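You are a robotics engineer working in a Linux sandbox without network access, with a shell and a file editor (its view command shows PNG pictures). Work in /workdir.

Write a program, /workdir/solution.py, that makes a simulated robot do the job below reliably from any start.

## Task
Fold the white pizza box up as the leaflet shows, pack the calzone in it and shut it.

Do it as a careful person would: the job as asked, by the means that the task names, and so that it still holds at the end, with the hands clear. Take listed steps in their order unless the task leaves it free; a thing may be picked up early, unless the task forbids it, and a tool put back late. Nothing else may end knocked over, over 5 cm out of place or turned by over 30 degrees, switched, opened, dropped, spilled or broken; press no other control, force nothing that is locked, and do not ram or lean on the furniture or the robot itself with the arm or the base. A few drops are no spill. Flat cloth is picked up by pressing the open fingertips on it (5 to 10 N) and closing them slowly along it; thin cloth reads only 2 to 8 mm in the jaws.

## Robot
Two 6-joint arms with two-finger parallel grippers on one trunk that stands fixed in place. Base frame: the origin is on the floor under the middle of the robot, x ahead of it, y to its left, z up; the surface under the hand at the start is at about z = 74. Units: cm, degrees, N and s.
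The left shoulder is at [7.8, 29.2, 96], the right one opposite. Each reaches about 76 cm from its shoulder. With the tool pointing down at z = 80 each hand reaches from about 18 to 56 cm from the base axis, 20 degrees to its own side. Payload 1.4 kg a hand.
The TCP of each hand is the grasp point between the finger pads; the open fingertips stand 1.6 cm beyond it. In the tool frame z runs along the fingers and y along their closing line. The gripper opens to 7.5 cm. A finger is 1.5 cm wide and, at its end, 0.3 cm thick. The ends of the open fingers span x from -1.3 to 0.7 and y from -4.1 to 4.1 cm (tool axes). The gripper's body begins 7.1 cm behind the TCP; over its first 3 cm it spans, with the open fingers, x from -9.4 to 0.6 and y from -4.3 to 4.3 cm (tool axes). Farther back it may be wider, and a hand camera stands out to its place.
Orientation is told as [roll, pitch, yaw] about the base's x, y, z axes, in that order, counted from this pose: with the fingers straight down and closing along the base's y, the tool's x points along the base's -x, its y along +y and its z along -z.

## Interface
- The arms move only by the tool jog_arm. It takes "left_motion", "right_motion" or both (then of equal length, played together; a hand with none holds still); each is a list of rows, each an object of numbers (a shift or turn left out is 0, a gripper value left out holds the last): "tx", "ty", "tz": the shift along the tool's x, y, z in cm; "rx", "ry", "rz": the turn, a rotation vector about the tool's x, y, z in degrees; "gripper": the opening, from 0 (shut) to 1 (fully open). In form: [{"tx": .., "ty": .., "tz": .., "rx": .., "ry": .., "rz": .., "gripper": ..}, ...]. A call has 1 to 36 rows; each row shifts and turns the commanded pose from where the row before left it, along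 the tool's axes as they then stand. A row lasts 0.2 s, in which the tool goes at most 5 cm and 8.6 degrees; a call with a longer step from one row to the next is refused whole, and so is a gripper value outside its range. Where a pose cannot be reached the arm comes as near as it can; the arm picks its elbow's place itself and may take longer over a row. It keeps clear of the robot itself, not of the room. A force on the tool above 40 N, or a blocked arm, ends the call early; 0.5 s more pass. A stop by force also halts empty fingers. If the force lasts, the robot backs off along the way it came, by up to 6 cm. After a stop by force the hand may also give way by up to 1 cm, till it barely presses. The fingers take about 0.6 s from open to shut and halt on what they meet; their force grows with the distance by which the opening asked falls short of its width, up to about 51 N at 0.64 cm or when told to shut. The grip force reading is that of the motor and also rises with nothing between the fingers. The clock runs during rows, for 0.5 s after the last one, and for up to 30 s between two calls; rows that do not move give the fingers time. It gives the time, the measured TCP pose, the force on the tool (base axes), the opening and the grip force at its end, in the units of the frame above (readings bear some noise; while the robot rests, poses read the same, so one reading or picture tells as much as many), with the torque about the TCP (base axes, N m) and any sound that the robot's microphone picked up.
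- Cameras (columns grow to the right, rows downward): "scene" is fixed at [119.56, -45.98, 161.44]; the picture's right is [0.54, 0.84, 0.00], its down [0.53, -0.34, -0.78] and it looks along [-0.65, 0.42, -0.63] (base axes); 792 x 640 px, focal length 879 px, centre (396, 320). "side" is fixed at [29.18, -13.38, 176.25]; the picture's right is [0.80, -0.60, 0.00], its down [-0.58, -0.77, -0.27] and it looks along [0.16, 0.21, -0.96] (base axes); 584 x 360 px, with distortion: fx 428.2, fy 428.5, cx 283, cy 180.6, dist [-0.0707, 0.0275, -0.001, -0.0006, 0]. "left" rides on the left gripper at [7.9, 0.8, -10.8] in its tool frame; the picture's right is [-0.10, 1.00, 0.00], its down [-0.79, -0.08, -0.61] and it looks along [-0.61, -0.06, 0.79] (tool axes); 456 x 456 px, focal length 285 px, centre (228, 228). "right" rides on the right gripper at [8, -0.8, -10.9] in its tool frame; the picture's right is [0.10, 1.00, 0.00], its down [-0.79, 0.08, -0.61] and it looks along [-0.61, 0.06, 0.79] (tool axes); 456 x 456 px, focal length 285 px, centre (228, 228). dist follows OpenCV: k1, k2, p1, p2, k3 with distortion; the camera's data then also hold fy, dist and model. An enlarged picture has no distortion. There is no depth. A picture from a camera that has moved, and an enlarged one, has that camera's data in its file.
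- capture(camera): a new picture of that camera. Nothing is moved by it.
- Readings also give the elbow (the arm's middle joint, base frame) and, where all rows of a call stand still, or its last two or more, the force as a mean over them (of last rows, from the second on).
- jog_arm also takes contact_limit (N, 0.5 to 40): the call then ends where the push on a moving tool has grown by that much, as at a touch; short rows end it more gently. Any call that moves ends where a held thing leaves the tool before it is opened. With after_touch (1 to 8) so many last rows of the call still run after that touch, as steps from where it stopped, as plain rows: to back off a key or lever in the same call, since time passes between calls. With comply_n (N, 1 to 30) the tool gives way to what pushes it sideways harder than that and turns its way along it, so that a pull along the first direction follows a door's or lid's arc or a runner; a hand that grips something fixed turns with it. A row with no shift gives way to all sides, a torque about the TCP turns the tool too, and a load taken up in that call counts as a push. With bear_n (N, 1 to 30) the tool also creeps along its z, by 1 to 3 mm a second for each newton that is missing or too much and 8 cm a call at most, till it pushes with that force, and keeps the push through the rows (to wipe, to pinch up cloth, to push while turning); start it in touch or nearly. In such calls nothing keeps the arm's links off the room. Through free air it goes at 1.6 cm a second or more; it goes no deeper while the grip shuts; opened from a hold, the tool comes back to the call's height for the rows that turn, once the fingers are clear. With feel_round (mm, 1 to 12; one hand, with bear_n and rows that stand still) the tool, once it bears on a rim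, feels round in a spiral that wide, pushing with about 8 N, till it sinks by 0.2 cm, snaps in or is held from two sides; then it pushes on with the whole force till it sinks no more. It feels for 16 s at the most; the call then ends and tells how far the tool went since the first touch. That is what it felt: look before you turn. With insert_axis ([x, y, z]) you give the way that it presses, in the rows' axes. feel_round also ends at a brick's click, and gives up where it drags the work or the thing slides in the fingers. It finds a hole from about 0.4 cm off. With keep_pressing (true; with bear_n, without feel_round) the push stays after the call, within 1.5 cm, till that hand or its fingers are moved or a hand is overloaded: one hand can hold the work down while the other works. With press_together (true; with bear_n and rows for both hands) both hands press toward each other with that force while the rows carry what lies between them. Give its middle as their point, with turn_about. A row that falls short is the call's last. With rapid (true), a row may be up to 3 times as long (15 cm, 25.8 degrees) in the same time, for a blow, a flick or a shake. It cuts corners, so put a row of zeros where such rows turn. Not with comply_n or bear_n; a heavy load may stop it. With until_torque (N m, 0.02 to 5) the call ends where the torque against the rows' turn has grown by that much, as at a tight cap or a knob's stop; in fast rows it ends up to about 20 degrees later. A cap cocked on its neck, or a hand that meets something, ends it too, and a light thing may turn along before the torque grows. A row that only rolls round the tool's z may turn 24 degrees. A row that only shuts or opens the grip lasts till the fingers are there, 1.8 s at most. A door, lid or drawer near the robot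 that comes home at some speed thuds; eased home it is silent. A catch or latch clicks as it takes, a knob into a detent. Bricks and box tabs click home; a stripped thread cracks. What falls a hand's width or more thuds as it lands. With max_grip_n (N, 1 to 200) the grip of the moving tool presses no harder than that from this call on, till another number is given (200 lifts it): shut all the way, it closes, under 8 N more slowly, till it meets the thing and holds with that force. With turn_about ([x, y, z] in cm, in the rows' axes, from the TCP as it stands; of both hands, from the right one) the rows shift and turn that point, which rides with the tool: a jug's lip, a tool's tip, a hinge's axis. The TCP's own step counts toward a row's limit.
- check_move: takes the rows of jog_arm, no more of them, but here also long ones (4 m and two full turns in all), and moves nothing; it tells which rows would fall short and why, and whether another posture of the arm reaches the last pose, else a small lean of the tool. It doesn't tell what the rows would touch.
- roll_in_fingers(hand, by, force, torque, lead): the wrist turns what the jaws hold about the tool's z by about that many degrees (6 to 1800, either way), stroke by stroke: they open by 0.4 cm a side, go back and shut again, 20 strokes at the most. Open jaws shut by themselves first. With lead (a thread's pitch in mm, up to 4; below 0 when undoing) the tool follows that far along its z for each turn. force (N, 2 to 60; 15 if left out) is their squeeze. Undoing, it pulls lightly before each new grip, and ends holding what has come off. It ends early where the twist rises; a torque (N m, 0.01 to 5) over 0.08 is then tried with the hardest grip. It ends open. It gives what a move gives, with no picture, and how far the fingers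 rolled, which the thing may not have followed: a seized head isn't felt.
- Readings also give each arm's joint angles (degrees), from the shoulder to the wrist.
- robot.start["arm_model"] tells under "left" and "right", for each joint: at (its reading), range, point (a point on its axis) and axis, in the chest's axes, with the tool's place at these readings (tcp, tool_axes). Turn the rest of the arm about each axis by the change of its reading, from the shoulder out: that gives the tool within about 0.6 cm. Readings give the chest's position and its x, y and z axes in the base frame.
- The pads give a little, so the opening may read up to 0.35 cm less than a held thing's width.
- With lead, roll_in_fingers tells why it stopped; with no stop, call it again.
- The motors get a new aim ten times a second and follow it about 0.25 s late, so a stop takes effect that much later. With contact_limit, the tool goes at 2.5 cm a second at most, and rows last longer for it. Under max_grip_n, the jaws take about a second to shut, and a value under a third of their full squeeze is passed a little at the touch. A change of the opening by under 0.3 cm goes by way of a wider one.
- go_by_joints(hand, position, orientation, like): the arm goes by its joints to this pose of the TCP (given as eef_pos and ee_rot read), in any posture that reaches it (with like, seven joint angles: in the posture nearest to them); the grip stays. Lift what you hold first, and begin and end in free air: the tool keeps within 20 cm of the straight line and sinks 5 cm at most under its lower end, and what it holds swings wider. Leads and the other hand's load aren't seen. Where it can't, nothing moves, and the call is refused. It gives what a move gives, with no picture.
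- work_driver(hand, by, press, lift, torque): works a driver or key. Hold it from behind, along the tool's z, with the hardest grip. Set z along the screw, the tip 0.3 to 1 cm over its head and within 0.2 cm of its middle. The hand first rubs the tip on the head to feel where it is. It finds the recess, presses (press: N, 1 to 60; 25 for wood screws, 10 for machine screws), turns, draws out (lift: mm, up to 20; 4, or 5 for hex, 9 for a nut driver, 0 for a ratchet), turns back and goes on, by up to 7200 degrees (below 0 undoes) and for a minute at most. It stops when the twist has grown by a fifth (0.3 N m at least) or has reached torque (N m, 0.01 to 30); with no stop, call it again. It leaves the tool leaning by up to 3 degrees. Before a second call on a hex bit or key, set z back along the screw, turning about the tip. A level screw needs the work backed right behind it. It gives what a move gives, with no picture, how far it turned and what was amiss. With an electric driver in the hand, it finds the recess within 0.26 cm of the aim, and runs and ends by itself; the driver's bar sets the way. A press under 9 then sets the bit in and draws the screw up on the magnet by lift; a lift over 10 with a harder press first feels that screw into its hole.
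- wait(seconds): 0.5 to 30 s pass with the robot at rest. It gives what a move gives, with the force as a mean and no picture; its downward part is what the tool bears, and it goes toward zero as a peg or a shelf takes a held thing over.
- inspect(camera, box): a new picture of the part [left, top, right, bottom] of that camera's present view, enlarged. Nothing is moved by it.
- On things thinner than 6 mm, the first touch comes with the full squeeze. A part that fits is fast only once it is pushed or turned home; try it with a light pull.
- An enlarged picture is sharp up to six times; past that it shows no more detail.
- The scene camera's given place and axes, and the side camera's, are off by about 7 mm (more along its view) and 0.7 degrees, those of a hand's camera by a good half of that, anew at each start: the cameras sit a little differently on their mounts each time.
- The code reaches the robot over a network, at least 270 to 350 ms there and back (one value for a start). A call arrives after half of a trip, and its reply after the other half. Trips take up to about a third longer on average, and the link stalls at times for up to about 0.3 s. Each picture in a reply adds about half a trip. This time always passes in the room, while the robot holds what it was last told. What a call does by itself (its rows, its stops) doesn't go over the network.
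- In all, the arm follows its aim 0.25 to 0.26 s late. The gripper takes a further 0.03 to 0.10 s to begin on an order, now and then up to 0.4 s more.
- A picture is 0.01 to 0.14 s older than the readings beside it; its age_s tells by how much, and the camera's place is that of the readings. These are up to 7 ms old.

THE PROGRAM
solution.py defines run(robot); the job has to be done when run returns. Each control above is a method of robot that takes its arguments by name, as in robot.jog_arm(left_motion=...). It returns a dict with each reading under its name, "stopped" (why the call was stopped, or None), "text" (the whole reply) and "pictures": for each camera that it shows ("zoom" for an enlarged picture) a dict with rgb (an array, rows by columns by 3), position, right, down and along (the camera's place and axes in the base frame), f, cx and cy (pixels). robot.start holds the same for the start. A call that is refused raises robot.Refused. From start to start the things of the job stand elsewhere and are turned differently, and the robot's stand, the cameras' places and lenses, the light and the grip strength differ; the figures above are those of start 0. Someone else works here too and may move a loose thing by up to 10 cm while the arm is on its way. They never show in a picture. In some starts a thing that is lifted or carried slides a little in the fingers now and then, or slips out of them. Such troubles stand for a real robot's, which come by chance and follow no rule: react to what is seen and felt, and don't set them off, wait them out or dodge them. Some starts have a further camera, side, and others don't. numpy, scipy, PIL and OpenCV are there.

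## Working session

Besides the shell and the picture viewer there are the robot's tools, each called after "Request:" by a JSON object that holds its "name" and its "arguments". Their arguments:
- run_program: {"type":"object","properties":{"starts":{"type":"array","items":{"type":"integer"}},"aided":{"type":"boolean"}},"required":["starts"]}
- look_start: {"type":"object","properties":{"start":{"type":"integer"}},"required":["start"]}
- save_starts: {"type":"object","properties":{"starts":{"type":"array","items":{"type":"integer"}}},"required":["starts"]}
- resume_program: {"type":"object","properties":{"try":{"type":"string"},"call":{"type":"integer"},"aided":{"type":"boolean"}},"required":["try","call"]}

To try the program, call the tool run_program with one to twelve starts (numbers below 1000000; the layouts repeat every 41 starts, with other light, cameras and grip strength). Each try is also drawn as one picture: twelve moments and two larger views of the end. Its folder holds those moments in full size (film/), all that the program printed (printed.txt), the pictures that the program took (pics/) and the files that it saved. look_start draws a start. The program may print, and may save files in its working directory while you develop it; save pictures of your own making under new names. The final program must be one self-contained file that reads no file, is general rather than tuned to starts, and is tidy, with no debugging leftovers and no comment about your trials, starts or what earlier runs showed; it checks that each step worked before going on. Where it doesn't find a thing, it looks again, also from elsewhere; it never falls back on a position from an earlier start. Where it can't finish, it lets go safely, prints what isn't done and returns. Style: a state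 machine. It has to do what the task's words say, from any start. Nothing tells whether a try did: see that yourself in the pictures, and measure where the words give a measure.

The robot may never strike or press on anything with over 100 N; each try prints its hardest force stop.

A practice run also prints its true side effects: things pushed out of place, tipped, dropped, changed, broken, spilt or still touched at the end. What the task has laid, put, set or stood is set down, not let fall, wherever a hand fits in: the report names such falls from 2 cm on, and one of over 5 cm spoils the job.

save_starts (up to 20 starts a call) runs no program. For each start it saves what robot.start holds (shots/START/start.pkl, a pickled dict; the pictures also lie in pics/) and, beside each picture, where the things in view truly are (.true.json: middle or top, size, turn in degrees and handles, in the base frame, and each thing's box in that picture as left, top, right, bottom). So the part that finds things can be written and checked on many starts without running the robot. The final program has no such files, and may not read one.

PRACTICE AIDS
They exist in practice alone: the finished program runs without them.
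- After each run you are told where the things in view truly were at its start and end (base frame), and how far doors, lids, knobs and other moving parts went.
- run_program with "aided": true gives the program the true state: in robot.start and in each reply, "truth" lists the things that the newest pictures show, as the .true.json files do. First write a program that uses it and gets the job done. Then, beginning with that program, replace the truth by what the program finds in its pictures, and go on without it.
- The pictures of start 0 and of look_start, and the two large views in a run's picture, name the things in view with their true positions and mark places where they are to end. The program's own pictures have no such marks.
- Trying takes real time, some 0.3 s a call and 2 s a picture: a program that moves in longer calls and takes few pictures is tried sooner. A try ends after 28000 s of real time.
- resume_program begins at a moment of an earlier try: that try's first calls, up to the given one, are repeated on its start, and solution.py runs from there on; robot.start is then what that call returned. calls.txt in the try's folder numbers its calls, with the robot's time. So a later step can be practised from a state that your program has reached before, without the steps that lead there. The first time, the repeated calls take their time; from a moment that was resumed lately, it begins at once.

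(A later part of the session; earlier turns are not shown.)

```bash
cd /workdir && cat src/g_folds.py && cat dev.py batch.py ed.py fn.sh && ls runs | tail -15
```

```text
# ---------------------------------------------------------------- strokes on the card

HEEL_TILT = 26


def ray(out, fold, degrees):
    """The way that a panel points from its crease when it is folded so far."""
    degrees = np.asarray(degrees, float)[..., None]
    return out * cos(degrees) + fold * sin(degrees)


def pinch_ways(box, name, places=(0, -3, 3)):
    """One fingertip presses on the card while the other pinches a flat panel's edge up, which breaks its crease."""
    hinge, out, _ = box.crease(name)
    along = np.cross(out, Z)
    rolls = np.array([-3, -3, -3, -3, 0, 15, 30, 45, 45, 45, 0])
    rises = np.array([HOVER, 2, 0, 0, 0, 0, 0, 0, 0.5, 2.5, HOVER])
    forces = -Z * np.array([0, 0, 0, 18, 18, 18, 18, 18, 0, 0, 0])[:, None]
    tips, axes, cost = [], [], []
    for place, tilt, flip in itertools.product(places, range(-40, 41, 10), (1, -1)):
        upright = tool(leaning(along, tilt), out * flip)
        middle = hinge + along * place + out * (width(name) + 0.6 - JAWS / 2) + Z * 0.75 * abs(sin(tilt))
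        inner = middle - out * JAWS / 2 + Z * CARD / 2
        rolled = turn(along, np.maximum(rolls, 0) * (rises < HOVER))
        tips.append(inner + apply(rolled, middle - inner) + Z * rises[:, None] + out * np.r_[[0] * 9, 1, 2][:, None])
        axes.append(turn(along, rolls) @ upright)
        cost.append((tilt / 25) ** 2 + (place / 5) ** 2)
    return Ways(np.array(tips), np.array(axes), np.full(len(rolls), JAWS), forces, np.array(cost))


def sweep_ways(box, name, top, most_lap, push=5, places=(0, -3, 3)):
    """Shut fingers take the raised edge of a panel up on their flank, and then over its crease with their tip."""
    hinge, out, _ = box.crease(name)
    edge, begin = width(name), box.angles[name]
    axes = attitudes((15, 25, 35, 45, 55))
    wedge = overhang(axes, -out)
    axes, wedge = axes[wedge > 0], wedge[wedge > 0]
    angles = np.r_[[begin] * 4, np.arange(begin, top - 8, 13), min(top, 171)]
    rays, normals = ray(out, Z, angles), ray(out, Z, angles + 90)
    flank = np.maximum(angles, 90 - wedge[:, None])
    facing = ray(out, Z, flank + 90)
    lap = np.clip(edge * sin(begin) - 0.45 - bulge(axes, -Z), 0.3, most_lap)[:, None] + 0 * angles
    tips = hinge + rays * edge - ray(out, Z, flank) * lap[..., None] - normals * CARD / 2
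    tips = tips - facing * bulge(axes[:, None], facing)[..., None]
    tips[:, :4] += out * np.array([1.8, 1.8, 1.3, 0.3])[:, None] + Z * np.array([HOVER - 1, 2, 0, 0])[:, None]
    forces = normals * np.interp(angles, (begin, begin + 20), (1, push))[:, None]
    forces = (forces - rays * np.interp(angles, (35, 80), (2.0, 0))[:, None]) * (np.arange(len(angles)) > 3)[:, None]
    tips = tips + (np.cross(out, Z) * np.array(places)[:, None])[:, None, None]
    cost = ((wedge - 10) / 15) ** 2 + (lean_of(axes) / 45) ** 2 + (np.array(places)[:, None] / 5) ** 2
    return Ways(tips.reshape(-1, len(forces), 3), np.tile(axes, (len(places), 1, 1))[:, None], np.zeros(len(forces)),
                forces, cost.ravel())


def ear_ways(box, name, top=158, push=2.0):
    """A fingertip leans the side wall out, so that the ear will not dig in, and takes the ear round low down."""
    side = PANELS[name].parent
    hinge, out, fold = box.folded({side: min(box.angles[side], 79)}).crease(name)
    up = np.cross(out, fold) * np.sign(np.cross(out, fold)[2])
    angles = np.r_[[min(box.angles[name], 60)] * 3, np.linspace(min(box.angles[name], 60), top, 11), top, top]
    backs = np.r_[2.2, 2.2, 1.6, [0] * 11, 1.5, 2.5]
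    normals, rays = ray(out, fold, angles + 90), ray(out, fold, angles)
    contact = hinge + rays * 4.4 + up * 1.5
    contact[:, 2] = TABLE + np.maximum(contact[:, 2] - TABLE - 0.3, 1.2) + np.r_[HOVER, 2.5, [0] * 12, 0.5, HOVER - 1]
    base = attitudes((0, 15, 30, 45), 8, 12)[:, None]
    wanted = np.interp(angles, (60, 100, 130), (-18, -12, 0))
    tilt = np.zeros((len(base), len(angles)))
    spindles = np.cross(-up, normals)
    for _ in range(4):
        axes = Rotation.from_rotvec(np.radians(tilt)[..., None].reshape(-1, 1) * np.tile(spindles, (len(base), 1)))
        axes = axes.as_matrix().reshape(tilt.shape + (3, 3)) @ base
        tilt = np.maximum(tilt + wanted - overhang(axes, normals), 0)
    behind = CARD / 2 + backs + bulge(axes, normals) + 3.8 * np.tan(np.radians(np.maximum(-overhang(axes, normals), 0)))
    tips = contact - normals * behind[..., None] + Z * bulge(axes, -Z)[..., None]
    forces = normals * push * (backs == 0)[:, None]
    cost = (lean_of(axes).max(1) / 40) ** 2 + (tilt.max(1) / 40) ** 2
    cost += (np.minimum(overhang(axes, normals), 0) ** 2).mean(1) / 12 ** 2
    foot, outward, _ = box.crease(side)
    spread = foot + out * 5.5 + np.r_[Z * np.array([[HOVER], [3.7]]) - outward * 2.6, [ray(outward, Z, 68) * 4, Z * HOVER - outward]]
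    spread = spread - outward * (bulge(axes[:, -1:], outward)[..., None] + CARD / 2) * np.array([0, 0, 1, 1])[:, None]
    return Ways(np.concatenate([spread, tips], 1), np.concatenate([axes[:, [-1] * 4], axes], 1), np.zeros(len(angles) + 4),
                np.r_[outward * np.array([0, 0, 1.5, 0])[:, None], forces], cost)


def inner_edge(box, wall, top, inner):
    """The middle of the inner wall's edge, with the three front creases folded so far."""
    axes, shift = box.folded({'front wall': wall, 'wall top': top, 'inner wall': inner}).frame('inner wall')
    return shift + axes @ [0, -20.37, -CARD / 2]


def raise_ways(box, places=(0, -3, 3)):
    """Shut fingers wedge in deep under the inner wall and lift the front wall by it."""
    wall, top, inner = (box.angles[name] for name in FRONT)
    stages = [(wall, top, inner)] * 4 + [(wall, top + 5, max(inner + 5, 39 - top))]
    stages += [(angle, top + 10, max(inner + 10, np.interp(angle, (0, 22), (34, 50)) - top))
               for angle in (6, 13, 22, 35, 50, 65, 80, 92) if angle > wall + 3]
    walls, slopes = np.array(stages)[:, 0], np.sum(stages, 1)
    axes = attitudes((15, 25, 35, 45, 55))
    wedge = overhang(axes, box.v)
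    axes, wedge = axes[wedge > 8], wedge[wedge > 8]
    flank = np.maximum(slopes, 90 - wedge[:, None])
    facing = ray(-box.v, Z, flank + 90)
    edges = np.array([inner_edge(box, *stage) for stage in stages])
    lap = (edges[:, 2] - TABLE - 0.5 - bulge(axes, -Z)[:, None]) / sin(np.minimum(flank, 90))
    tips = edges - ray(-box.v, Z, flank) * np.minimum(lap, 4.0)[..., None]
    tips -= facing * bulge(axes[:, None], facing)[..., None]
    tips[:, :4] += -box.v * np.array([1.8, 1.8, 1.3, 0.3])[:, None] + Z * np.array([HOVER, 2, 0, 0])[:, None]
    forces = ray(-box.v, Z, walls + 110) * np.interp(walls, (0, 13), (2, 4.5))[:, None]
    forces[:5] = 0
    tips = tips + (box.u * np.array(places)[:, None])[:, None, None]
    cost = ((wedge - 22) / 15) ** 2 + (lean_of(axes) / 45) ** 2 + (np.array(places)[:, None] / 5) ** 2
    return Ways(tips.reshape(-1, len(forces), 3), np.tile(axes, (len(places), 1, 1))[:, None], np.zeros(len(forces)),
                forces, cost.ravel())


# The leading fingertip's v and height, the lean of the tool, the opening, and the push inward and downward.
ROLL = [(-9.0, 7.8, 26, 4.1, 1.5, 0), (-7.0, 7.6, 26, 4.1, 2, 0), (-6.0, 6.3, 26, 4.5, 3, 3), (-5.6, 5.3, 18, 4.0, 3, 3),
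        (-6.0, 4.2, 10, 3.4, 3, 3), (-6.8, 3.2, 4, 2.5, 3, 3), (-7.7, 2.5, 0, 1.5, 3, 3), (-8.3, 2.2, 0, 0, 2, 2),
        (-8.7, 2.0, 0, 0, 0, 10)]
# If the inner wall hangs over already, the trailing finger pushes the front wall upright first.
OVERHUNG = [(-9.8, 13.5, 28, 7, 0, 0), (-9.8, 10, 28, 7, 0, 0), (-9.6, 7.4, 28, 7, 0, 0), (-8.0, 7.3, 28, 7, 1, 0),
            (-5.6, 7.3, 28, 7, 3, 0), (-3.5, 7.4, 28, 7, 3, 0), (-5.6, 6.1, 26, 4.9, 3, 2)]


def roll_ways(box, wider):
    """One finger rolls the inner wall over the ears and down; then the other closes in on the front wall.

    The hand works near one end of the wall and is tilted, so that its heel comes down on the other end at last.
    """
    flank = max(box.angles['front wall'] + box.bend, 80)
    touch = inner_edge(box, *(box.angles[name] for name in FRONT)) - ray(-box.v, Z, flank) * 2.3
    clear = touch - ray(-box.v, Z, flank + 90) * 2.2
    rows = [((point - box.middle) @ box.v, point[2] - TABLE, *ROLL[0][2:4], 0, 0)
            for point in (clear + Z * 5, clear + Z * 2, clear, touch)] + ROLL
    vs, heights, leans, gaps, inward, downward = np.transpose(OVERHUNG + ROLL[3:] if box.bend > 75 else rows)
    closing, gaps = ray(box.v, Z, leans), gaps + wider * ((downward > 0) & (gaps > 0))
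    tips = box.at(0, vs, heights) - closing * gaps[:, None] / 2
    return Ways(np.array([tips + box.u * 5 * s for s in (1, -1)]),
                np.array([tool(leaning(box.v, leans), -closing * s) @ turn(Y, HEEL_TILT) for s in (1, -1)]),
                gaps, box.v * inward[:, None] - Z * downward[:, None], np.zeros(2))


def spots_on(box, us, vs, best, more=()):
    us, vs = np.array(list(itertools.product(us, vs)) + list(more)).T
    return pin_ways(box.at(us, vs, CARD), (np.hypot(us - best[0], vs - best[1]) / 8) ** 2)


def middle_of(box):
    return box.at(np.array([-5, 5]), 0)


def pinch(box, name):
    hinge, out, _ = box.crease(name)
    ways = pinch_ways(box, name)
    ways = clear_of(ways, [box.blocks(carried_by(name))] * len(ways.gaps), 0.8)
    return Stroke(box, ways, None, carried_by(name), (), hinge + out * np.array([[-2], [width(name) + 1]]))


def side_sweep(box, name, top, lap):
    s = PANELS[name].out[0]
    return Stroke(box, sweep_ways(box, name, top, lap), spots_on(box, [s, -s, -3 * s], [-5, 0, 5], (-2 * s, 0)),
                  carried_by(name), (), middle_of(box))


def ear_sweep(box, name):
    side = PANELS[name].parent
    s, e = PANELS[side].out[0], PANELS[name].out[1]
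    pins = spots_on(box, [-4.5, 0, 4.5], [-5 * e, 0, 4 * e], (0, 0), [(-4 * s, 12 * e), (-4, -12 * e), (4, -12 * e)])
    return Stroke(box, ear_ways(box, name), pins, carried_by(side), (), middle_of(box))


def front_pins(box):
    return spots_on(box, [-4, 0, 4], [1, 3, 5], (0, 2))


def front_raise(box):
    touched = FRONT + ['left front ear', 'right front ear']
    return Stroke(box, raise_ways(box), front_pins(box), touched, (), middle_of(box))


def front_roll(box, wider=0.0):
    touched = FRONT + ['left front ear', 'right front ear', 'left side', 'right side']
    borne = np.array([np.r_[middle_of(box), [box.at(-6 * s, -7)]] for s in (1, -1)])
    return Stroke(box, roll_ways(box, wider), front_pins(box), touched, (), borne)


def uprighting(box, name):
    return Stroke(box, carry_ways([box], name, 102), None, carried_by(name), (), middle_of(box))


def lid_sweep(box, name, top, lap):
    out = PANELS[name].out
    middle = PANELS[name].hinge - out * 9.5
    spots = [(middle + out * a + np.cross(out, Z) * b)[:2] for a in (-3, 0, 1.5) for b in (-4, 0, 4)]
    pins = spots_on(box, [], [], middle[:2], spots)
    return Stroke(box, sweep_ways(box, name, top, lap), pins, [name], (), box.at(*np.array([middle, PANELS[name].hinge]).T))


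def lid_stages(box, slopes):
    """The box with its lid at these slopes: the back wall rises first, then the lid's own crease gives."""
    wall, lid = box.angles['back wall'], box.angles['lid']
    return [box.folded({'back wall': min(slope - lid, 90), 'lid': max(lid, slope - 90)})
            for slope in np.maximum(slopes, wall + lid)]


def hoist_ways(box, top=58):
    """The jaws take a standing wing and lift the lid by it; the wing turns between the pads."""
    slopes = np.maximum(np.r_[0, 0, 0, np.linspace(0, top, 7)[1:], top, top], box.slope)
    stages = lid_stages(box, slopes)
    gaps = np.r_[3, 3, [0] * 7, 2.5, 2.5]
    tips, axes, cost = [], [], []
    for side, far, first, last, flip in itertools.product(SIDES, (21.5, 24), range(-40, 21, 15), range(-20, 31, 10), (1, -1)):
        frames = [stage.frame(f'{side} lid wing') for stage in stages]
        poses = np.array([tool(leaning(box.v, lean), normal[:, 2] * flip) for lean, (normal, _) in
                          zip(np.interp(slopes, (0, top), (first, last)), frames)])
        way = np.array([shift + normal @ [10.2 * SIDES[side], far, 0] for normal, shift in frames])
        way[0] += Z * (HOVER - 1)
        way[-1] -= poses[-1][:, 2] * 4
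        tips.append(way)
        axes.append(poses)
        cost.append((first / 35) ** 2 + (last / 60) ** 2)
    ways = Ways(np.array(tips), np.array(axes), gaps, np.zeros((len(slopes), 3)), np.array(cost))
    return clear_of(ways, [stage.blocks(['left lid wing', 'right lid wing']) for stage in stages], 0)


# The slope of the lid, the force that holds it down, the angle of its flap, the force that holds that in, and
# how far the fingertip reaches down past the flap's edge.
TUCK = np.array([(155, 1.2, 0, 0, 1.7), (155, 1.2, 0, 0.5, 1.7), (155, 1.5, 75, 2, 1.7), (155, 2, 88, 3, 1.7),
                 (155, 2.5, 100, 3.5, 1.7), (155, 3, 111, 4, 1.7), (158, 3, 110, 4, 1.4), (161, 3, 110, 4, 1.2),
                 (164, 3, 109, 4, 1), (167, 5, 0, 4, 0), (171, 6, 0, 3, 0), (174, 6, 0, 0, 0), (178, 6, 0, 0, 0),
                 (180, 6, 0, 0, 0)])
BENT, TUCKED = 9, 11


def push_ways(box):
    """Shut fingers come from behind the lid and push it shut, with their flank on its edge and then with their tip."""
    begin = box.slope
    slopes = np.r_[[begin] * 3, np.arange(begin, TUCK[0, 0] - 4, 10), TUCK[:1, 0], TUCK[:, 0]]
    edges = np.array([shift + axes @ [0, 31.79, -CARD / 2] for axes, shift in
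                      (stage.frame('lid') for stage in lid_stages(box, slopes))])
    axes = attitudes((15, 25, 35, 45, 55))
    wedge = overhang(axes, -box.v)
    axes, wedge = axes[wedge > 10], wedge[wedge > 10]
    flank = np.maximum(slopes, 90 - wedge[:, None])
    facing = ray(box.v, Z, flank + 90)
    tips = edges - ray(box.v, Z, flank) * np.minimum(edges[:, 2:] - TABLE - 1.2, 3.5)
    tips -= facing * bulge(axes[:, None], facing)[..., None]
    behind = np.maximum((box.outline('lid flap') @ box.v).max() + 2.2 - tips[:, 0] @ box.v, 3)
    tips[:, :3] += box.v * (behind[:, None] * [1, 1, 0] + [0.5, 0, 1.2])[..., None] + Z * np.array([8, 0, 0])[:, None]
    forces = ray(box.v, Z, slopes + 90) * np.r_[0, 0, 0, 0, [1.2] * (len(slopes) - len(TUCK) - 4), TUCK[:, 1]][:, None]
    cost = ((wedge - 30) / 25) ** 2 + (lean_of(axes) / 45) ** 2
    return clear_of(Ways(tips, axes[:, None], np.zeros(len(forces)), forces, cost), [box.blocks()] * 2)


def tuck_ways(box):
    """Shut fingertips back the front wall while the lid comes over; then they are a shoehorn for its flap.

    They move along with the flap's edge, which would stick on their flank rather than slide.
    """
    slopes, _, angles, pushes, laps = TUCK[:BENT].T
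    axes = attitudes((15, 25, 35, 45), 12, 18)
    wedge = overhang(axes, box.v)
    axes, wedge = axes[(wedge > 5) & (wedge < 28)], wedge[(wedge > 5) & (wedge < 28)]
    stages = [stage.folded({'lid flap': max(angle, box.angles['lid flap'])}) for stage, angle in zip(lid_stages(box, slopes), angles)]
    edges = np.array([shift + turned @ [0, 36.25, -CARD / 2] for turned, shift in (stage.frame('lid flap') for stage in stages)])
    tips = edges + (box.v * np.tan(np.radians(wedge))[:, None, None] - Z) * laps[:, None]
    tips[:, 0] -= box.v * 1.5
    backing = box.at(0, np.array([-13.5, -12.3, -9.9, -9.4, -11.5]), [10.5, 3.2, 3.2, 3.2, 6.5]) + 0 * tips[:, :1]
    leaving = tips[:, -1:] - axes[:, None, :, 2] * np.array([0, 0.4, 2, 4, 6])[:, None]
    tips = np.concatenate([backing, tips, leaving], 1) - box.v * bulge(axes, box.v)[:, None, None]
    forces = ray(box.v, Z, 15) * np.r_[[0] * 5, TUCK[:, 3]][:, None]
    cost = ((wedge - 14) / 12) ** 2 + (lean_of(axes) / 45) ** 2 + 2.5 * (axes[..., 0] @ box.v) ** 2
    coming = [block for stage in lid_stages(box, np.linspace(105, slopes[0], 8)) for block in stage.blocks(firm_of(['lid']))]
    return clear_of(Ways(tips, axes[:, None], np.zeros(len(forces)), forces, cost), [[]] * 3 + [coming], 0.8)


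def hoist(box):
    return Stroke(box, hoist_ways(box), spots_on(box, [-4, 0, 4], [-4, -1, 2], (0, -1)), carried_by('lid'), (),
                  middle_of(box), lid_stages(box, [65])[0].blocks())


def shut(box):
    return Stroke(box, push_ways(box), tuck_ways(box), carried_by('lid'), (), middle_of(box),
                  box.blocks(FRONT))


BOARD = 1.2
# Where the calzone lies: the middle of its underside, and the bearing of its length.
Lie = namedtuple('Lie', 'foot yaw')


def calzone_block(calzone):
    return Block(calzone.foot + Z * 1.5, turn(Z, calzone.yaw), np.array([6.2, 2.8, 1.5]))


def pick_ways(calzone):
    """The jaws come down on both long sides of the calzone, and lift it."""
    choices = np.array(list(itertools.product((0, -1.5, 1.5), (0, -12, 12), range(-60, 61, 10), range(-24, 25, 6), (0, 180))))
    place, skew, tilt, lean, flip = choices.T
    axes = turn(Z, calzone.yaw + skew) @ turn(X, lean) @ turn(Y, tilt) @ turn(Z, flip) @ DOWN
    low = 0.35 + JAWS / 2 * np.abs(axes[:, 2, 1]) + 0.75 * np.abs(axes[:, 2, 0])
    tips = calzone.foot + level(calzone.yaw) * place[:, None] + Z * low[:, None] + axes[..., 2] * [0.8, 0.8, 0]
    back = unit(Z - axes[..., 2])
    tips = np.stack([tips + back * 7.5, tips + back * 3, tips, tips + back * 8], 1)
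    cost = (place / 2) ** 2 + (skew / 14) ** 2 + (tilt / 45) ** 2 + (lean / 9) ** 2
    return Ways(tips, axes[:, None], np.full(4, JAWS), np.zeros((4, 3)), cost)


def put_ways(box, grip, calzone):
    """The calzone, which lay there when it was gripped so, goes down on the base in any direction."""
    rolls = turn(Z, np.arange(0, 360, 10))
    spots = box.at(0, np.array([0, -1.2, 1.2]), CARD)
    tips = spots[:, None] + apply(rolls, grip.tip - calzone.foot)
    tips = tips[:, :, None] + Z * np.array([9.5, 2, 0, 0, 9.5])[:, None]
    axes = np.tile(rolls @ grip.axes, (len(spots), 1, 1))[:, None]
    return Ways(tips.reshape(-1, 5, 3), axes, np.array([5.5, 5.5, 5.5, JAWS, JAWS]), np.zeros((5, 3)),
                np.repeat([0, 0.5, 0.5], len(rolls)))
import os
os.environ['OMP_NUM_THREADS']=os.environ['OPENBLAS_NUM_THREADS']='1'
import builtins, pickle, time, traceback, glob
from core import *
import core
cv2.setNumThreads(1)
np.set_printoptions(suppress=True,precision=2,linewidth=200)
def print(*a):
    with open('log.txt','a') as f: builtins.print(*a,file=f)
core.print=print
def short(k): return ''.join(w[0] for w in k.split())
def vec(v,n=1): return '('+' '.join(f'{x:.{n}f}' for x in v)+')'
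class Spy:
    def __init__(s,robot): s.r=robot; s.start=robot.start; s.Refused=robot.Refused; s.truth={}; s.n=0; s.pics=0; s.take(robot.start)
    def take(s,r):
        for t in r.get('truth') or []: s.truth[t['name'].replace('white pizza box ','').replace('white pizza ','')]=t
    def __getattr__(s,k):
        if k.startswith('__'): raise AttributeError(k)
        def f(**a):
            r=getattr(s.r,k)(**a); s.n+=1; s.take(r); s.pics+=len(r.get('pictures') or {})
            extra=[l[:200] for l in r['text'].split('\n') if l and not l.startswith(('time','left_','right_','chest','stops so far')) and 'joints allow' not in l]
            if extra and k in('jog_arm','wait'): print('  !!',s.n,extra)
            return r
        return f
class Stop(Exception): pass
class Dev(Job):
    FIX=False; STOP=None; LIMIT=3400; TROUBLES=99; SHARE=9
    def __init__(s,robot,start=None):
        s.spy=Spy(robot)
        if start: s.spy.start=start
        else: pickle.dump({k:({c:{**p,'rgb':np.zeros(p['rgb'].shape[:2]+(0,),np.uint8)} for c,p in v.items()} if k=='pictures' else v) for k,v in robot.start.items()},open('start.pkl','wb'))
        super().__init__(s.spy); s.gauge=np.zeros(3); s.taken=[]; s.t0=time.process_time(); s.shown={}; s.count=Counter()
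        view_of=s.eyes.view_of
        def noted(camera,picture,blocks):
            v=view_of(camera,picture,blocks); s.taken.append(dict(camera=camera,pic=s.spy.pics,reply={k:x for k,x in s.hands.reply.items() if k.endswith(('angles','width'))},blocks=blocks)); return v
        s.eyes.view_of=noted
        for name in STATES: setattr(s,name,s.wrapped(name,getattr(s,name)))
    KEEP=('box','leaflet','board','edge','strokes','contents','gauge','interrupted')
    def wrapped(s,name,f):
        def g():
            if name!='recover' and s.edge is not None:
                s.dump('state',dict(call=s.spy.n,state=name,errors=s.eyes.errors,aim=s.hands.aim,goal=s.hands.goal,**{k:getattr(s,k) for k in s.KEEP}))
            s.count[name]+=1
            if name==s.STOP or s.hands.reply['time']>s.LIMIT or s.count['recover']>s.TROUBLES or s.count[name]>STATES[name][1]*s.SHARE+1: raise Stop
            if (name,s.spy.n)!=getattr(s,'last',None): print(f"#{s.spy.n} t{s.hands.reply['time']:.0f} cpu{time.process_time()-s.t0:.0f} {name.upper()}")
            r=f()
            if name in('survey','calibrate') and s.box is not None:
                t=s.true(); print('  ',r,'box',vec(numbers_of(s.box)[:3]),'leaf',s.leaflet,'board',s.board,'edge',s.edge and (round(bearing(s.edge[0])),round(s.edge[1],1)))
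                s.dump('views',dict(kind=name,taken=s.taken,true=t and numbers_of(t))); s.taken=[]
                if t and name=='calibrate':
                    s.gauge=numbers_of(s.box)[:3]-numbers_of(t)[:3]; print('   gauge',s.gauge)
                if name=='calibrate':
                    for c,e in s.eyes.errors.items(): print('   ',c,vec(e))
            return r
        return g
    def dump(s,file,x):
        with open(file+'.pkl','ab') as f: pickle.dump(x,f)
    def true(s):
        t=s.spy.truth
        if 'box' not in t: return None
        b=t['box']; yaw=b['yaw']
        if 'front wall' in t and 'back wall' in t and abs(b['tilt'])<3:
            y=bearing(np.array(t['back wall']['pivot'])-t['front wall']['pivot'])-90
            if abs(wrap(y-yaw))<1: yaw=y
        return Box(b['centre'],yaw,{k:v['now'] for k,v in t.items() if 'now' in v})
    def report(s,kind,expected,loose,extra=''):
        t=s.true(); n=len(s.taken)
        s.dump('views',dict(kind=kind,call=s.spy.n,taken=s.taken,expected=numbers_of(expected),loose=loose,got=numbers_of(s.box),true=t and numbers_of(t),gauge=s.gauge,errors=s.eyes.errors)); s.taken=[]
        A=(t or s.box).angles; line=f'   {kind} {n}v'; bad=False
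        if t:
            d=numbers_of(s.box)-numbers_of(t); d[:3]-=s.gauge; d[2]=wrap(d[2]); e=dict(zip(NAMES[1:],d[3:])); e['inner wall']+=e.pop('wall top')
            bad=np.abs(d[:2]).max()>1 or abs(d[2])>3 or max(map(abs,e.values()))>10
            line+=f' err{vec(d[:3])}'*bool(np.abs(d[:2]).max()>.25 or abs(d[2])>.8)+''.join(f' E{short(k)}{v:+.0f}' for k,v in e.items() if abs(v)>3.5)+' BAD'*bool(bad)+f" tilt{s.spy.truth['box']['tilt']}"*(s.spy.truth['box']['tilt']>1)
        if kind=='look':
            line+=f' box{vec(numbers_of(s.box)[:3])} '+' '.join(f'{short(k)}={v:.0f}' for k,v in A.items() if abs(v-s.shown.get(k,0))>2.5 or k in loose); s.shown={k:v if abs(v-s.shown.get(k,0))>2.5 or k in loose else s.shown.get(k,0) for k,v in A.items()}
        print(line+extra)
        if bad and s.FIX: s.box=box_from(numbers_of(t)+np.r_[s.gauge,np.zeros(14)])
    def look(s,expected,loose=()):
        try: super().look(expected,loose)
        finally: s.report('look',expected,loose)
    def aim(s,plan,ways):
        was=s.box; path=None
        try: path=super().aim(plan,ways); return path
        finally: s.report('aim',was,(),f' {plan.hand[0]} c{plan.cost:.1f} z{vec(plan.path[1].axes[:,2]@was.axes)}'+(f' d{vec(path[1].tip-plan.path[1].tip)}' if path else ''))
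    def better_place(s,rate):
        t=time.process_time(); r=super().better_place(rate)
        if r: print(f"   goal {vec(numbers_of(r)[:3])} {time.process_time()-t:.0f}s")
        return r
    def carry(s,p): print('   carry'); super().carry(p)
    def slide(s,p): print('   slide'); super().slide(p)
    def see_calzone(s,views,near,span):
        c=super().see_calzone(views,near,span); t=s.spy.truth.get('calzone')
        s.dump('views',dict(kind='calzone',call=s.spy.n,taken=s.taken,near=near,span=span,true=t,errors=s.eyes.errors)); s.taken=[]
        print('   calzone',c and vec(np.r_[c.foot,c.yaw]),t and (t['centre'],t['yaw'])); return c
    def go(s,state='survey'):
        try: s.run(state)
        except Stop: print('STOPPED')
        except Exception: print(traceback.format_exc())
        print(f"END t{s.hands.reply['time']:.0f} cpu{time.process_time()-s.t0:.0f} calls {s.spy.n} pics {s.spy.pics}")
def records(file):
    with open(file,'rb') as f:
        while True:
            try: yield pickle.load(f)
            except EOFError: return
def resumed(robot,folder,call,cls=Dev):
    folder=glob.glob(f'/workdir/runs/{folder}*')[0]; st=pickle.load(open(folder+'/start.pkl','rb')); pickle.dump(st,open('start.pkl','wb'))
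    r=[r for r in records(folder+'/state.pkl') if r['call']==call][0]
    s=cls(robot,st); s.spy.n=call; s.hands.note(robot.start if 'left_joint angles' in robot.start else s.spy.wait(seconds=.5))
    for k in s.KEEP: setattr(s,k,r[k])
    s.eyes.errors=r['errors']; s.eyes.relax([]); s.hands.aim=r['aim']; s.hands.goal=r['goal']
    return s,r['state']
def traced(s,states,quiet=()):
    """Write the hands' places, and the true angles, after each move of a stroke."""
    hands=s.hands; play=hands.play; s.on=False
    def g(paths,*a,**k):
        r=play(paths,*a,**k); names=[f.name for f in traceback.extract_stack()]
        if 'travel' in names or 'lookout' in names or 'unpin' in names: return r
        state=[n for n in names if n in STATES or n in('break_crease','slide','carry','sweep')][-1]
        seen=state in states
        if seen and (state!='break_crease' or k.get('max_grip_n')==14 or a==(1.0,)): s.spy.capture(camera='scene' if state!='break_crease' else list(paths)[0])
        t=s.true() or s.box; loc=lambda x:vec((x-s.box.middle)@s.box.axes)
        line=f"{s.spy.n} {state}"
        for h in paths:
            p=paths[h][-1]; line+=f" {h[0]} goal{loc(p.tip)} lag{vec((p.tip-hands.pose(h)[0])@s.box.axes)} rot{vec(to_vector(p.axes@hands.pose(h)[1].T)@s.box.axes,0)} f{vec(hands.goal[h].force@s.box.axes,0)} w{hands.opening(h):.2f}"
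        if seen:
            line+=' |'+''.join(f' {short(k)}{v:.0f}' for k,v in t.angles.items() if abs(v-s.traced.get(k,0))>1.5); s.traced.update({k:v for k,v in t.angles.items() if abs(v-s.traced.get(k,0))>1.5})
            line+=f" b{vec(np.r_[((t.middle+np.r_[s.gauge[:2],0]-s.box.middle)@s.box.axes)[:2],wrap(t.yaw+s.gauge[2]-s.box.yaw)])}"+f" tilt{s.spy.truth['box']['tilt']}"*(s.spy.truth['box']['tilt']>0.5)
            c=s.spy.truth.get('calzone')
            if state=='pack' and c: line+=f" cz{c['centre']} {c['yaw']} tip{vec(hands.pose(list(paths)[0])[0])}"
        with open('trace.txt','a') as f: builtins.print(line,r or '',file=f)
        return r
    s.traced={}; hands.play=g
import sys; sys.path.insert(0,'/workdir')
from dev import *
def run(robot):
    d=Dev(robot); d.LIMIT=2700; d.TROUBLES=5; d.SHARE=.7; traced(d,['roll_front','shut_lid','pack','break_crease']); d.go()
def sub(file,old,new,count=1):
    file=file if '/' in file else 'src/'+file.replace('.py','')+'.py'
    s=open(file).read(); assert old in s,(file,old[:60]); open(file,'w').write(s.replace(old,new,count))
def cut(file,a,b,new):
    file=file if '/' in file else 'src/'+file.replace('.py','')+'.py'
    s=open(file).read(); i=s.index(a); j=s.index(b,i) if b else len(s); open(file,'w').write(s[:i]+new+s[j:])
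f () 
{ 
    sed -e 's/; the commanded pose is now the measured one//' -e 's/ cpu[0-9]*//' $1 | tr '\n' ' ' | sed -e 's/ #/\n#/g' -e 's/  */ /g' | cut -c1-${2:-330}
}
g () { f $1 ${2:-420} | sed -e 's/ aim [0-9]v/ a/g' -e 's/ z([^)]*)//g' -e 's/ d([^)]*)//g' -e 's/ err([^)]*)\( [lr] c\)/\1/g' -e 's/look \([0-9]\)v/L\1/g' -e 's/ box(/ (/g' | grep -v '^#[0-9]* t[0-9]* [A-Z_]* *$'; }
093_start232
093_start233
093_start234
094_start205
094_start207
094_start209
094_start210
094_start211
094_start213
094_start214
094_start226
094_start230
094_start231
094_start232
094_start234
```

```bash
cd /workdir && cat src/f_work.py src/e_plan.py
```

```text
# ---------------------------------------------------------------- working with one hand while the other holds

PIN_FORCE = 16.0
SLIDE_FORCE = 9.0
HOVER = 8.5
EASY = 5.5
PARKING = np.array([(swing, -22, 100, 70, 90, 0) for swing in (0, 20, 40, 60, 80)], float)
# The box before a stroke, the ways to do it, the ways to hold the card down meanwhile, the panels that the
# fingers may touch, the room that those sweep, and the points under which the table has to be.
Stroke = namedtuple('Stroke', 'box ways pins touched swept borne near', defaults=[()])


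def pin_ways(spots, costs):
    """Shut fingers come down on one of some spots of the card and press on it."""
    axes = attitudes((0, 20, 40), 8, 6)
    tips = spots[:, None] + Z * bulge(axes, -Z)[:, None]
    tips = tips[:, :, None] + Z * np.array([HOVER, 3, 0, 0])[:, None]
    cost = np.asarray(costs)[:, None] + (lean_of(axes) / 35) ** 2
    return Ways(tips.reshape(-1, 4, 3), np.tile(axes, (len(spots), 1, 1))[:, None], np.zeros(4),
                -Z * np.array([0, 0, 0, PIN_FORCE])[:, None], cost.ravel())


def carry_ways(road, name, angle):
    """The jaws take a standing wall, hold it at an angle and draw the box along a road by it."""
    heights = np.r_[HOVER - 2.5, 0, 0, [0.4] * (len(road) - 1), 0, 0, HOVER - 2.5][:, None]
    gaps = np.r_[4, 4, [0] * (len(road) + 1), 3, 3]
    places, tilts, flips = np.array(list(itertools.product((0, -3.5, 3.5), range(-40, 41, 10), (1, -1)))).T[..., None]
    stops = [box.folded({name: angle}) for box in road[:1] * 2 + road + road[-1:] * 3]
    axes, shifts = (np.array(part) for part in zip(*(box.frame(name) for box in stops)))
    hinge, out = PANELS[name].hinge, PANELS[name].out
    along = np.cross(out, Z)
    tips = shifts + apply(axes, (hinge + out * 2.6 + along * places)[:, None]) + Z * heights
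    axes = axes @ tool(along * sin(tilts) - out * cos(tilts), Z * flips)[:, None]
    return Ways(tips, axes, gaps, np.zeros((len(stops), 3)), ((places / 5) ** 2 + (tilts / 35) ** 2)[:, 0])


class Bench:
    """Both arms at work on the box, among the things that are to stay as they are."""

    def __init__(self, hands):
        self.hands, self.arms = hands, hands.arms
        self.box = self.leaflet = self.board = self.edge = self.pin = None
        self.setbacks, self.random = 0, np.random.default_rng(0)

    def whims(self, count):
        """Random costs that make the choices differ after a setback."""
        return 0.7 * self.setbacks * self.random.random(count)

    @property
    def things(self):
        return leaflet_blocks(self.leaflet) + board_blocks(self.board)

    def travel(self, hand, end, gap, grip=FULL_GRIP, polite=True):
        """Take a free hand to a posture; the other makes way if it has to and can."""
        hands, arm, other = self.hands, self.arms[hand], OTHER[hand]

        def find(margin):
            return route(arm, hands.joints(hand), end, gap, self.things, self.box.blocks(), hands.shells(other), margin)

        stops = find(3.0)
        if stops is None and polite and not (self.pin and self.pin.hand == other):
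            self.park(other, arm.shells(np.linspace(hands.joints(hand), end, 6), gap), False)
            stops = find(3.0)
        stops = stops or find(1.5) or find(0.3)
        if stops is None:
            raise Trouble(f'no clear way for the {hand} arm')
        path, last = [], hands.joints(hand)
        for stop in stops:
            count = int(np.abs(stop - last).max() / 3) + 2
            path += [Pose(*arm.pose(q), gap, NO_FORCE) for q in np.linspace(last, stop, count)[1:]]
            last = stop
        hands.settle(hand)
        hands.move(hand, thinned(path), 4.5, max_grip_n=grip)
        hands.settle(hand)

    def park(self, hand, shells, polite=True):
        """Draw an arm up and back, well clear of these shells of the other."""
        if self.pin and self.pin.hand == hand:
            self.unpin()
        arm, gap = self.arms[hand], self.hands.goal[hand].gap
        places = PARKING * [1 if hand == 'left' else -1, 1, 1, 1, 1, 1]
        room = np.minimum(arm_gap(arm.shells(places, gap)[:, None], shells).min(1) - 6,
                          clearance(arm.balls(places, gap), self.things, self.box.blocks()))
        place = places[np.argmax(np.minimum(room, 3) - np.abs(places[:, 0]) / 60)]
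        if np.abs(self.hands.joints(hand) - place).max() > 8:
            self.travel(hand, place, gap, polite=polite)

    def approach(self, plan):
        self.travel(plan.hand, plan.q[0], plan.path[0].gap)

    def on_table(self, points):
        """How far points lie inside the table's near edge."""
        return points @ self.edge[0] - self.edge[1]

    def roads(self):
        return Roads(self.box, self.leaflet, self.board, self.on_table)

    def choose(self, stroke):
        """The cost of a stroke, the best plan for it, and that for the hand that holds the card down."""
        best, card = (np.inf, None, None), stroke.box.blocks(stroke.touched)
        borne = self.on_table(stroke.borne).min(-1) > 1
        if not borne.any():
            return best
        ways = stroke.ways._replace(cost=np.where(borne, stroke.ways.cost + self.whims(len(stroke.ways.cost)), np.inf))
        if stroke.pins:
            tipping = (self.on_table(stroke.pins.tips[:, -1]) < 2) & (stroke.pins.forces[-1, 2] < 0)
            holds = stroke.pins._replace(cost=np.where(tipping, np.inf, stroke.pins.cost))
        for hand in HANDS:
            works = feasible(self.arms[hand], ways, self.things, card, stroke.swept, 30)
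            if works and works[0].cost < best[0]:
                choice = (works[0].cost, works[0], None)
                if stroke.pins:
                    pins = feasible(self.arms[OTHER[hand]], holds, self.things, stroke.near or stroke.box.blocks(), most=600)
                    moments = np.arange(len(stroke.pins.gaps) - len(stroke.ways.gaps), len(stroke.pins.gaps))
                    choice = best_pair(works, pins, np.maximum(moments, 3))
                best = min(best, choice, key=lambda choice: choice[0])
        return best

    def better_place(self, rate):
        """The best place for the box, by rate(box, limit) and the effort to take it there; None if it may stay."""
        best, goal = rate(self.box, np.inf), None
        if best < EASY:
            return None
        roads = self.roads()
        efforts = roads.efforts + self.whims(len(roads.efforts)) + np.maximum(-roads.room, 0) * 2 + 1
        tried = np.where(roads.efforts > 0, roads.apart(self.box), 0)
        for spacing in (0.75, 0.4):
            for k in np.argsort(efforts):
                if efforts[k] + 1 >= best:
                    break
                if tried[k] >= spacing:
                    tried = np.minimum(tried, roads.apart(roads.box(k)))
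                    cost = rate(roads.box(k), best - efforts[k]) + efforts[k]
                    if cost < best:
                        best, goal = cost, roads.box(k)
            if np.isfinite(best):
                return goal
        raise Trouble('there is no place for the box where the arms reach it')

    def rate(self, strokes, box, limit):
        """The cost of the hardest of these strokes on a box, as far as it is under the limit."""
        worst = 0
        for stroke in strokes:
            worst = max(worst, self.choose(stroke(box))[0])
            if worst >= limit:
                break
        return worst

    def carry_plans(self, road):
        """A plan for one hand to draw the box along a road by a standing wall."""
        plans = []
        for name in ('left side', 'right side', 'front wall'):
            if abs(self.box.angles[name] - 90) < 24:
                eared = all(self.box.angles[ear] > 60 for ear in carried_by(name)[1:])
                ways = carry_ways(road, name, 89 if self.box.latched else 95 if eared else 84)
                ways = ways._replace(cost=ways.cost + self.whims(len(ways.cost)))
                plans += [plan for hand in HANDS for plan in feasible(self.arms[hand], ways, self.things, [])
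                          if clears(plan, road[:1] * 2 + road[-1:] * 2, [name, 'wall top', 'inner wall'])]
        return sorted(plans, key=lambda plan: plan.cost)[:1]

    def make_way(self, plan):
        """Park the other arm if it is near the path of this plan."""
        if arm_gap(plan.shells, self.hands.shells(OTHER[plan.hand])).min() < 7:
            self.park(OTHER[plan.hand], plan.shells)

    def slide_plans(self, road):
        """Plans for both hands to press on the card, well apart, and take it along a road."""
        stops = road[:1] * 3 + road + road[-1:] * 2
        heights = np.r_[HOVER, 3, [0] * (len(road) + 2), HOVER]
        forces = -Z * SLIDE_FORCE * np.r_[0, 0, 0, [1] * len(road), 0, 0][:, None]
        axes = attitudes((0, 20, 40), 8, 6)
        spots = np.array(list(itertools.product((-4.5, 0, 4.5), (-5, 0, 5))) + [
            (u, v) for v, name in ((-12, 'front wall'), (12, 'back wall')) for u in (-4, 4)
            if abs(self.box.angles[name]) < 4])
        tracks = np.stack([box.at(*spots.T, CARD) for box in stops], 1)
        tracks = tracks[self.on_table(tracks).min(1) > 2]
        tips = (tracks + Z * heights[:, None])[:, None] + Z * bulge(axes, -Z)[:, None, None]
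        ways = Ways(tips.reshape(-1, len(stops), 3), np.tile(axes, (len(tracks), 1, 1))[:, None], np.zeros(len(stops)),
                    forces, np.tile((lean_of(axes) / 35) ** 2, len(tracks)))
        plans = [[plan for plan in feasible(self.arms[hand], ways, self.things, [], most=150) if clears(plan, stops)]
                 for hand in HANDS]
        if not all(plans):
            return None
        for plan in plans[0] + plans[1]:
            forces = [pose.force for pose in with_drag(plan.path[3:-2])]
            plan.cost += 0.4 * max(np.abs(plan.arm.strain(plan.q[4:-2], forces)).max() - 5, 0) ** 2
        left, right = (np.array([plan.balls[2, 0] for plan in side]) for side in plans)
        apart = np.linalg.norm(left[:, None] - right, axis=-1)
        cost, *pair = best_pair(*plans, np.arange(len(stops)), np.where(apart > 9, np.maximum(4 - apart / 4, 0) ** 2, np.inf))
        return pair if np.isfinite(cost) else None

    def unpin(self):
        if self.pin:
            pin, self.pin = self.pin, None
            if arm_gap(pin.shells, self.hands.shells(OTHER[pin.hand])).min() < ARM_ROOM:
                self.pin = pin
                self.park(OTHER[pin.hand], pin.shells)
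                self.pin = None
            self.hands.play({pin.hand: pin.path[2::-1]})
            self.hands.settle(pin.hand)


def clears(plan, stops, touched=()):
    """Whether an arm that moves with the box from stop to stop is clear of its other panels, at both ends."""
    return all((block_gap(plan.balls[k], stops[k].blocks(touched)) - RADII).min() > 0.2 for k in (1, -2))


def with_drag(path):
    """A path for sliding, with the force that the table's friction takes."""
    return [pose._replace(force=pose.force + unit(pose.tip - last.tip) * 0.5 * SLIDE_FORCE)
            for last, pose in zip(path, path[1:])]


def thinned(path):
    """Every pose of a dense path that a row at full speed would end on."""
    kept = [path[0]]
    for pose, after in zip(path[1:], path[2:]):
        if Hands.rows_for(kept[-1], after, 4.5) > 1:
            kept.append(pose)
    return kept + path[-1:]


# ---------------------------------------------------------------- planning

BEAM = Block(np.array([2.3, 0, 82.0]), np.eye(3), np.array([14.3, 43, 3.0]))
MAST = Block(np.array([-1.0, 0, 110.0]), np.eye(3), np.array([5, 5, 25.0]))
COLUMN = 8.5
ARM_ROOM = 1.5
ON_HAND = FINGER_BALLS + len(PALM)
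# Ways to do one stroke: tips[way, moment], axes[way, moment], gaps[moment], forces[moment] and cost[way].
Ways = namedtuple('Ways', 'tips axes gaps forces cost')
ASIDE = np.r_[level(np.arange(0, 360, 45)), [Z]]
BULKY = FINGER_BALLS + np.array([4, 5, 8, 9, 10, 11, 13])


class Plan:
    """One of the ways, as one arm would take it."""

    def __init__(self, cost, arm, ways, q, balls):
        self.cost, self.arm, self.hand, self.ways, self.q, self.balls = cost, arm, arm.name, ways, q, balls

    @cached_property
    def path(self):
        return [Pose(*pose) for pose in zip(*self.arm.pose(self.q), self.ways.gaps, self.ways.forces)]

    @cached_property
    def shells(self):
        return self.arm.shells(self.q, self.ways.gaps, self.ways.forces)


def block_gap(points, blocks):
    """The distance of each point from the nearest block."""
    gap = np.full(points.shape[:-1], 99.0)
    for block in blocks:
        beyond = np.abs((points - block.middle) @ block.axes) - block.half
        gap = np.minimum(gap, np.linalg.norm(np.maximum(beyond, 0), axis=-1) + np.minimum(beyond.max(-1), 0))
    return gap


def trunk_gap(balls):
    return (block_gap(balls, [BEAM, MAST]) - RADII - 1.0)[..., :-2].min(-1)


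def clearance(balls, things, card, swept=()):
    """By how much an arm has more room than it needs: from the robot, the table, other things and the card.

    The fingers alone may come near the swept card.
    """
    room = np.minimum(block_gap(balls, card), block_gap(balls, things) - 1.0) - RADII
    room = np.minimum(room, trunk_gap(balls)[..., None])
    body = np.minimum(block_gap(balls, swept), balls[..., 2] - TABLE) - RADII - 0.4
    own = np.linalg.norm(balls[..., :ON_HAND, None, :] - balls[..., None, -7:, :], axis=-1) - RADII[:ON_HAND, None]
    return np.minimum(np.minimum(room.min(-1), body[..., FINGER_BALLS:].min(-1)), own.min((-1, -2)) - 5.5)


def clear_of(ways, cards, spare=0.3):
    """Those of the ways on which the hand stays clear of the card, which is given as blocks for each moment."""
    axes = np.broadcast_to(ways.axes, ways.tips.shape + (3,))
    balls = hand_balls(ways.tips, axes, ways.gaps)
    room = np.min([(block_gap(balls[:, k], card) - RADII[:ON_HAND]).min(-1) for k, card in enumerate(cards)], 0)
    good = room > spare
    return ways._replace(tips=ways.tips[good], axes=axes[good], cost=(ways.cost + np.maximum(1.3 - room, 0) ** 2)[good])


def leaning(toward, degrees):
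    """The fingers' direction when their tips lean from straight down toward a level direction."""
    degrees = np.asarray(degrees, float)[..., None]
    return -Z * cos(degrees) + toward * sin(degrees)


def attitudes(leans, bearings=12, rolls=12):
    """Tool axes that lean by these angles to all sides, rolled all the way round."""
    pointing = [leaning(level(b), lean) for lean in leans for b in np.arange(0, 360, 360 / bearings if lean else 360)]
    return tool(np.array(pointing)[:, None], level(np.arange(0, 360, 360 / rolls))).reshape(-1, 3, 3)


def lean_of(axes):
    return np.degrees(np.arccos(np.clip(-axes[..., 2, 2], -1, 1)))


def bulge(axes, direction):
    """How far the end of the shut fingers stands out from its middle in a direction."""
    x, y, _ = np.moveaxis(np.abs(apply(inverse(axes), direction)), -1, 0)
    return 0.75 * x + 0.3 * y


def overhang(axes, direction):
    """By how many degrees the flank of the shut fingers that faces this way draws back from their tip."""
    edges = unit([(0, 0.25, -1), (0, -0.25, -1), (-0.84, 0.25, -1), (-0.84, -0.25, -1)])
    return -np.degrees(np.arcsin((apply(inverse(axes), direction) @ edges.T).max(-1)))


def feasible(arm, ways, things, card, swept=(), most=40):
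    """The best ways that one arm can take, as plans."""
    q, room = arm.solve(ways.tips, np.broadcast_to(ways.axes, ways.tips.shape + (3,)))
    room = np.where(np.abs(np.diff(q, axis=1)).max((1, 2), initial=0) < 60, room.min(1), -1)
    cost = ways.cost + 0.02 * np.maximum(14 - room, 0) ** 2
    good = np.flatnonzero((room > 3) & np.isfinite(cost))
    good = good[np.argsort(cost[good])][:max(400, most)]
    balls = arm.balls(q[good], ways.gaps)
    clear = clearance(balls, things, card, swept).min(1, initial=9)
    told = arm.balls(arm.told(q[good][clear > 0], ways.forces), ways.gaps)
    clear[clear > 0] = np.minimum(clear[clear > 0], trunk_gap(told).min(1, initial=9) - 0.5)
    hardest = np.linalg.norm(ways.forces, axis=-1).argmax()
    strain = np.abs(arm.strain(q[good, hardest], ways.forces[hardest])).max(-1)
    cost = cost[good] + 0.4 * np.maximum(1.5 - clear, 0) ** 2 + 0.4 * np.maximum(strain - MOST_STRAIN + 2, 0) ** 2
    return [Plan(cost[k], arm, ways, q[good[k]], balls[k]) for k in np.argsort(cost) if clear[k] > 0][:most]


def crowding(gaps):
    """The cost of two arms coming this near."""
    return np.where(gaps > ARM_ROOM, 0.25 * np.maximum(4.5 - gaps, 0) ** 2, np.inf)


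def best_pair(these, those, moments, extra=0.0):
    """The best two plans, one from each list, that keep the arms apart; the second's moments match the first's."""
    best = (np.inf, None, None)
    if not these or not those:
        return best
    a, b = (np.array([plan.balls[:, None, BULKY] for plan in plans]) for plans in (these, those))
    costs = np.add.outer([plan.cost for plan in these], [plan.cost for plan in those]) + extra
    rough = np.min([arm_gap(a[:, None, k], b[:, moments[k]], RADII[BULKY])
                    for k in np.linspace(0, len(moments) - 1, 5).round().astype(int)], 0)
    least = costs + crowding(rough)
    for i, j in zip(*np.unravel_index(np.argsort(least, None)[:150], least.shape)):
        if least[i, j] + 0.3 >= best[0]:
            break
        cost = costs[i, j] + crowding(arm_gap(these[i].shells, those[j].shells[moments]).min())
        if cost < best[0]:
            best = (cost, these[i], those[j])
    return best


def route(arm, begin, end, gap, things, card, other, margin):
    """Joint angles that lead from one posture to another with this much room to spare, or None."""
    def legs(a, b):
        return a[..., None, :] + (b - a)[..., None, :] * np.linspace(0, 1, 14)[:, None]

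    def room(q):
        shells = arm.shells(q, gap)
        balls = shells[..., 0, :, :]
        return np.min([clearance(balls, things, card), trunk_gap(shells[..., 1, :, :]), arm.outreach(q),
                       arm_gap(shells, other) - ARM_ROOM, balls[..., :FINGER_BALLS, 2].min(-1) - TABLE - 1], 0)

    def free(a, b):
        a, b = np.broadcast_arrays(a, b)
        q = legs(a, b)
        tips = arm.pose(q)[0]
        need = margin
        for place, spare in zip(places, spares):
            need = np.minimum(need, spare - 0.3 + margin / 10 * np.linalg.norm(tips - place, axis=-1))
        return (room(q) >= need).all(-1)

    (places, attitude), spares = arm.pose(np.array([begin, end])), room(np.array([begin, end]))
    if spares[1] < -1:
        return None
    if free(begin, end):
        return [end]
    random = np.random.default_rng(0)
    for spread in (12, 25, 45):
        stops = begin + (end - begin) * random.uniform(-0.1, 1.1, (160, 1)) + random.normal(0, spread, (160, 6))
        stops = np.clip(stops - [0, spread / 2, 0, 0, 0, 0], *(arm.limits + [8, -8]).T)
        stops[:, 2] = np.maximum(stops[:, 2], 25)
        near, inside = arm.solve(places[:, None] + (ASIDE + Z) * spread / 4, attitude[:, None])
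        stops = np.r_[stops, near[inside > 4]]
        stops = stops[room(stops) > 3]
        stops = stops[np.argsort(np.linalg.norm(stops - begin, axis=1) + np.linalg.norm(stops - end, axis=1))][:100]
        out, home = free(begin, stops), free(stops, end)
        if (out & home).any():
            return [stops[out & home][0], end]
        for first in stops[out][:10]:
            onward = stops[home][:12][free(first, stops[home][:12])]
            if len(onward):
                return [first, onward[0], end]
    return None


def leaflet_blocks(place):
    """The leaflet's leaning sheet and the prop behind it."""
    axes, foot = turn(Z, place[2]), np.r_[place[:2], TABLE]
    return [Block(foot + axes @ [0, -2.5, 13.2], axes @ turn(X, -27), np.array([21, 0.4, 14.9])),
            Block(foot + axes @ [0, 4.8, 8], axes, np.array([21, 4.9, 8]))]


def board_blocks(place):
    """The serving board, and the calzone however it lies on it."""
    axes, foot = turn(Z, place[2]), np.r_[place[:2], TABLE]
    return [Block(foot, axes, np.array([10, 6, 1.2])), Block(foot, axes, np.array([6, 5, 4.2]))]


def floor_gap(points, block):
    """The distance of points from a block's footprint."""
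    return block_gap(points, [block._replace(half=block.half * [1, 1, 0] + Z * 99)])


class Roads:
    """The places (x, y, yaw) that the box can be slid to, the effort that each takes, and the ways there.

    The room at a place is what the box has beyond a comfortable margin; it may fall short of that by TIGHT.
    """
    STEP = np.array([2, 2, 4])
    EFFORT = np.array([0.1, 0.1, 0.04])
    TIGHT = 2.4

    def __init__(self, box, leaflet, board, on_table):
        start, self.angles = numbers_of(box)[:3], box.angles
        first = np.r_[(start[:2] - (18, -30)) // 2, 0].astype(int)
        places = start + (np.moveaxis(np.indices((26, 37, 90)), 0, -1) - first) * self.STEP
        floor = np.moveaxis(np.mgrid[-30:120, -80:90, TABLE:TABLE + 1], 0, -1)[:, :, 0]
        stand = Block(np.r_[leaflet[:2], TABLE], turn(Z, leaflet[2]), np.array([21, 9.5, 0]))
        plank, calzone = (floor_gap(floor, block) for block in board_blocks(board))
        middling = np.min([floor_gap(floor, stand) - 2, calzone - 2, 2 * (np.hypot(*floor.T[:2]).T - COLUMN - 2)], 0)
        rooms = np.float32([np.minimum(middling, plank - 1.6), middling,
                            np.minimum(middling, 2 * (floor_gap(floor, BEAM) - 1.5))])
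        rim = (box.rim() - box.middle) @ inverse(turn(Z, places[0, 0, :, 2] - box.yaw))
        x, y = (np.int16(np.round(np.float32(places[..., k, None] - floor[0, 0, k]) + np.float32(rim[..., k]))) for k in (0, 1))
        middles = places * [1, 1, 0]
        room = np.min([rooms[np.digitize(rim[..., 2], (1.7, 3.5)), x, y].min(-1), on_table(middles) - 5,
                       on_table(middles + level(places[..., 2] + 90) * 7) - 7], 0)
        free = room > min(room[tuple(first)] - 0.2, -self.TIGHT)
        self.places, self.room = places[free], room[free]
        numbers = np.where(free, np.cumsum(free).reshape(free.shape) - 1, -1)
        padded, links = np.pad(numbers, ((1, 1), (1, 1), (0, 0)), constant_values=-1), []
        for step in itertools.product((-1, 0, 1), repeat=3):
            ends = np.roll(padded, step, (0, 1, 2))[1:-1, 1:-1][free]
            effort = np.linalg.norm(step * self.STEP * self.EFFORT) * (1 + np.maximum(0.5 - self.room, 0) ** 2)
            links.append(np.c_[effort, ends, numbers[free]][ends >= 0])
        effort, *ends = np.concatenate(links).T
        graph = coo_matrix((effort, np.int32(ends)), shape=[free.sum()] * 2)
        self.efforts, self.before = dijkstra(graph, indices=numbers[tuple(first)], return_predecessors=True)

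    def box(self, k):
        return Box(self.places[k], wrap(self.places[k, 2]), self.angles)

    def apart(self, box):
        """How far each place is from that of a box, as the effort of a straight move."""
        return np.linalg.norm(wrap(self.places - numbers_of(box)[:3]) * self.EFFORT, axis=1)

    def to(self, goal):
        """The box at each stop on the way to the place nearest to a goal."""
        k, road = np.argmin(self.apart(goal) + 99 * np.isinf(self.efforts)), []
        while k >= 0:
            road, k = [self.box(k)] + road, self.before[k]
        return road
```

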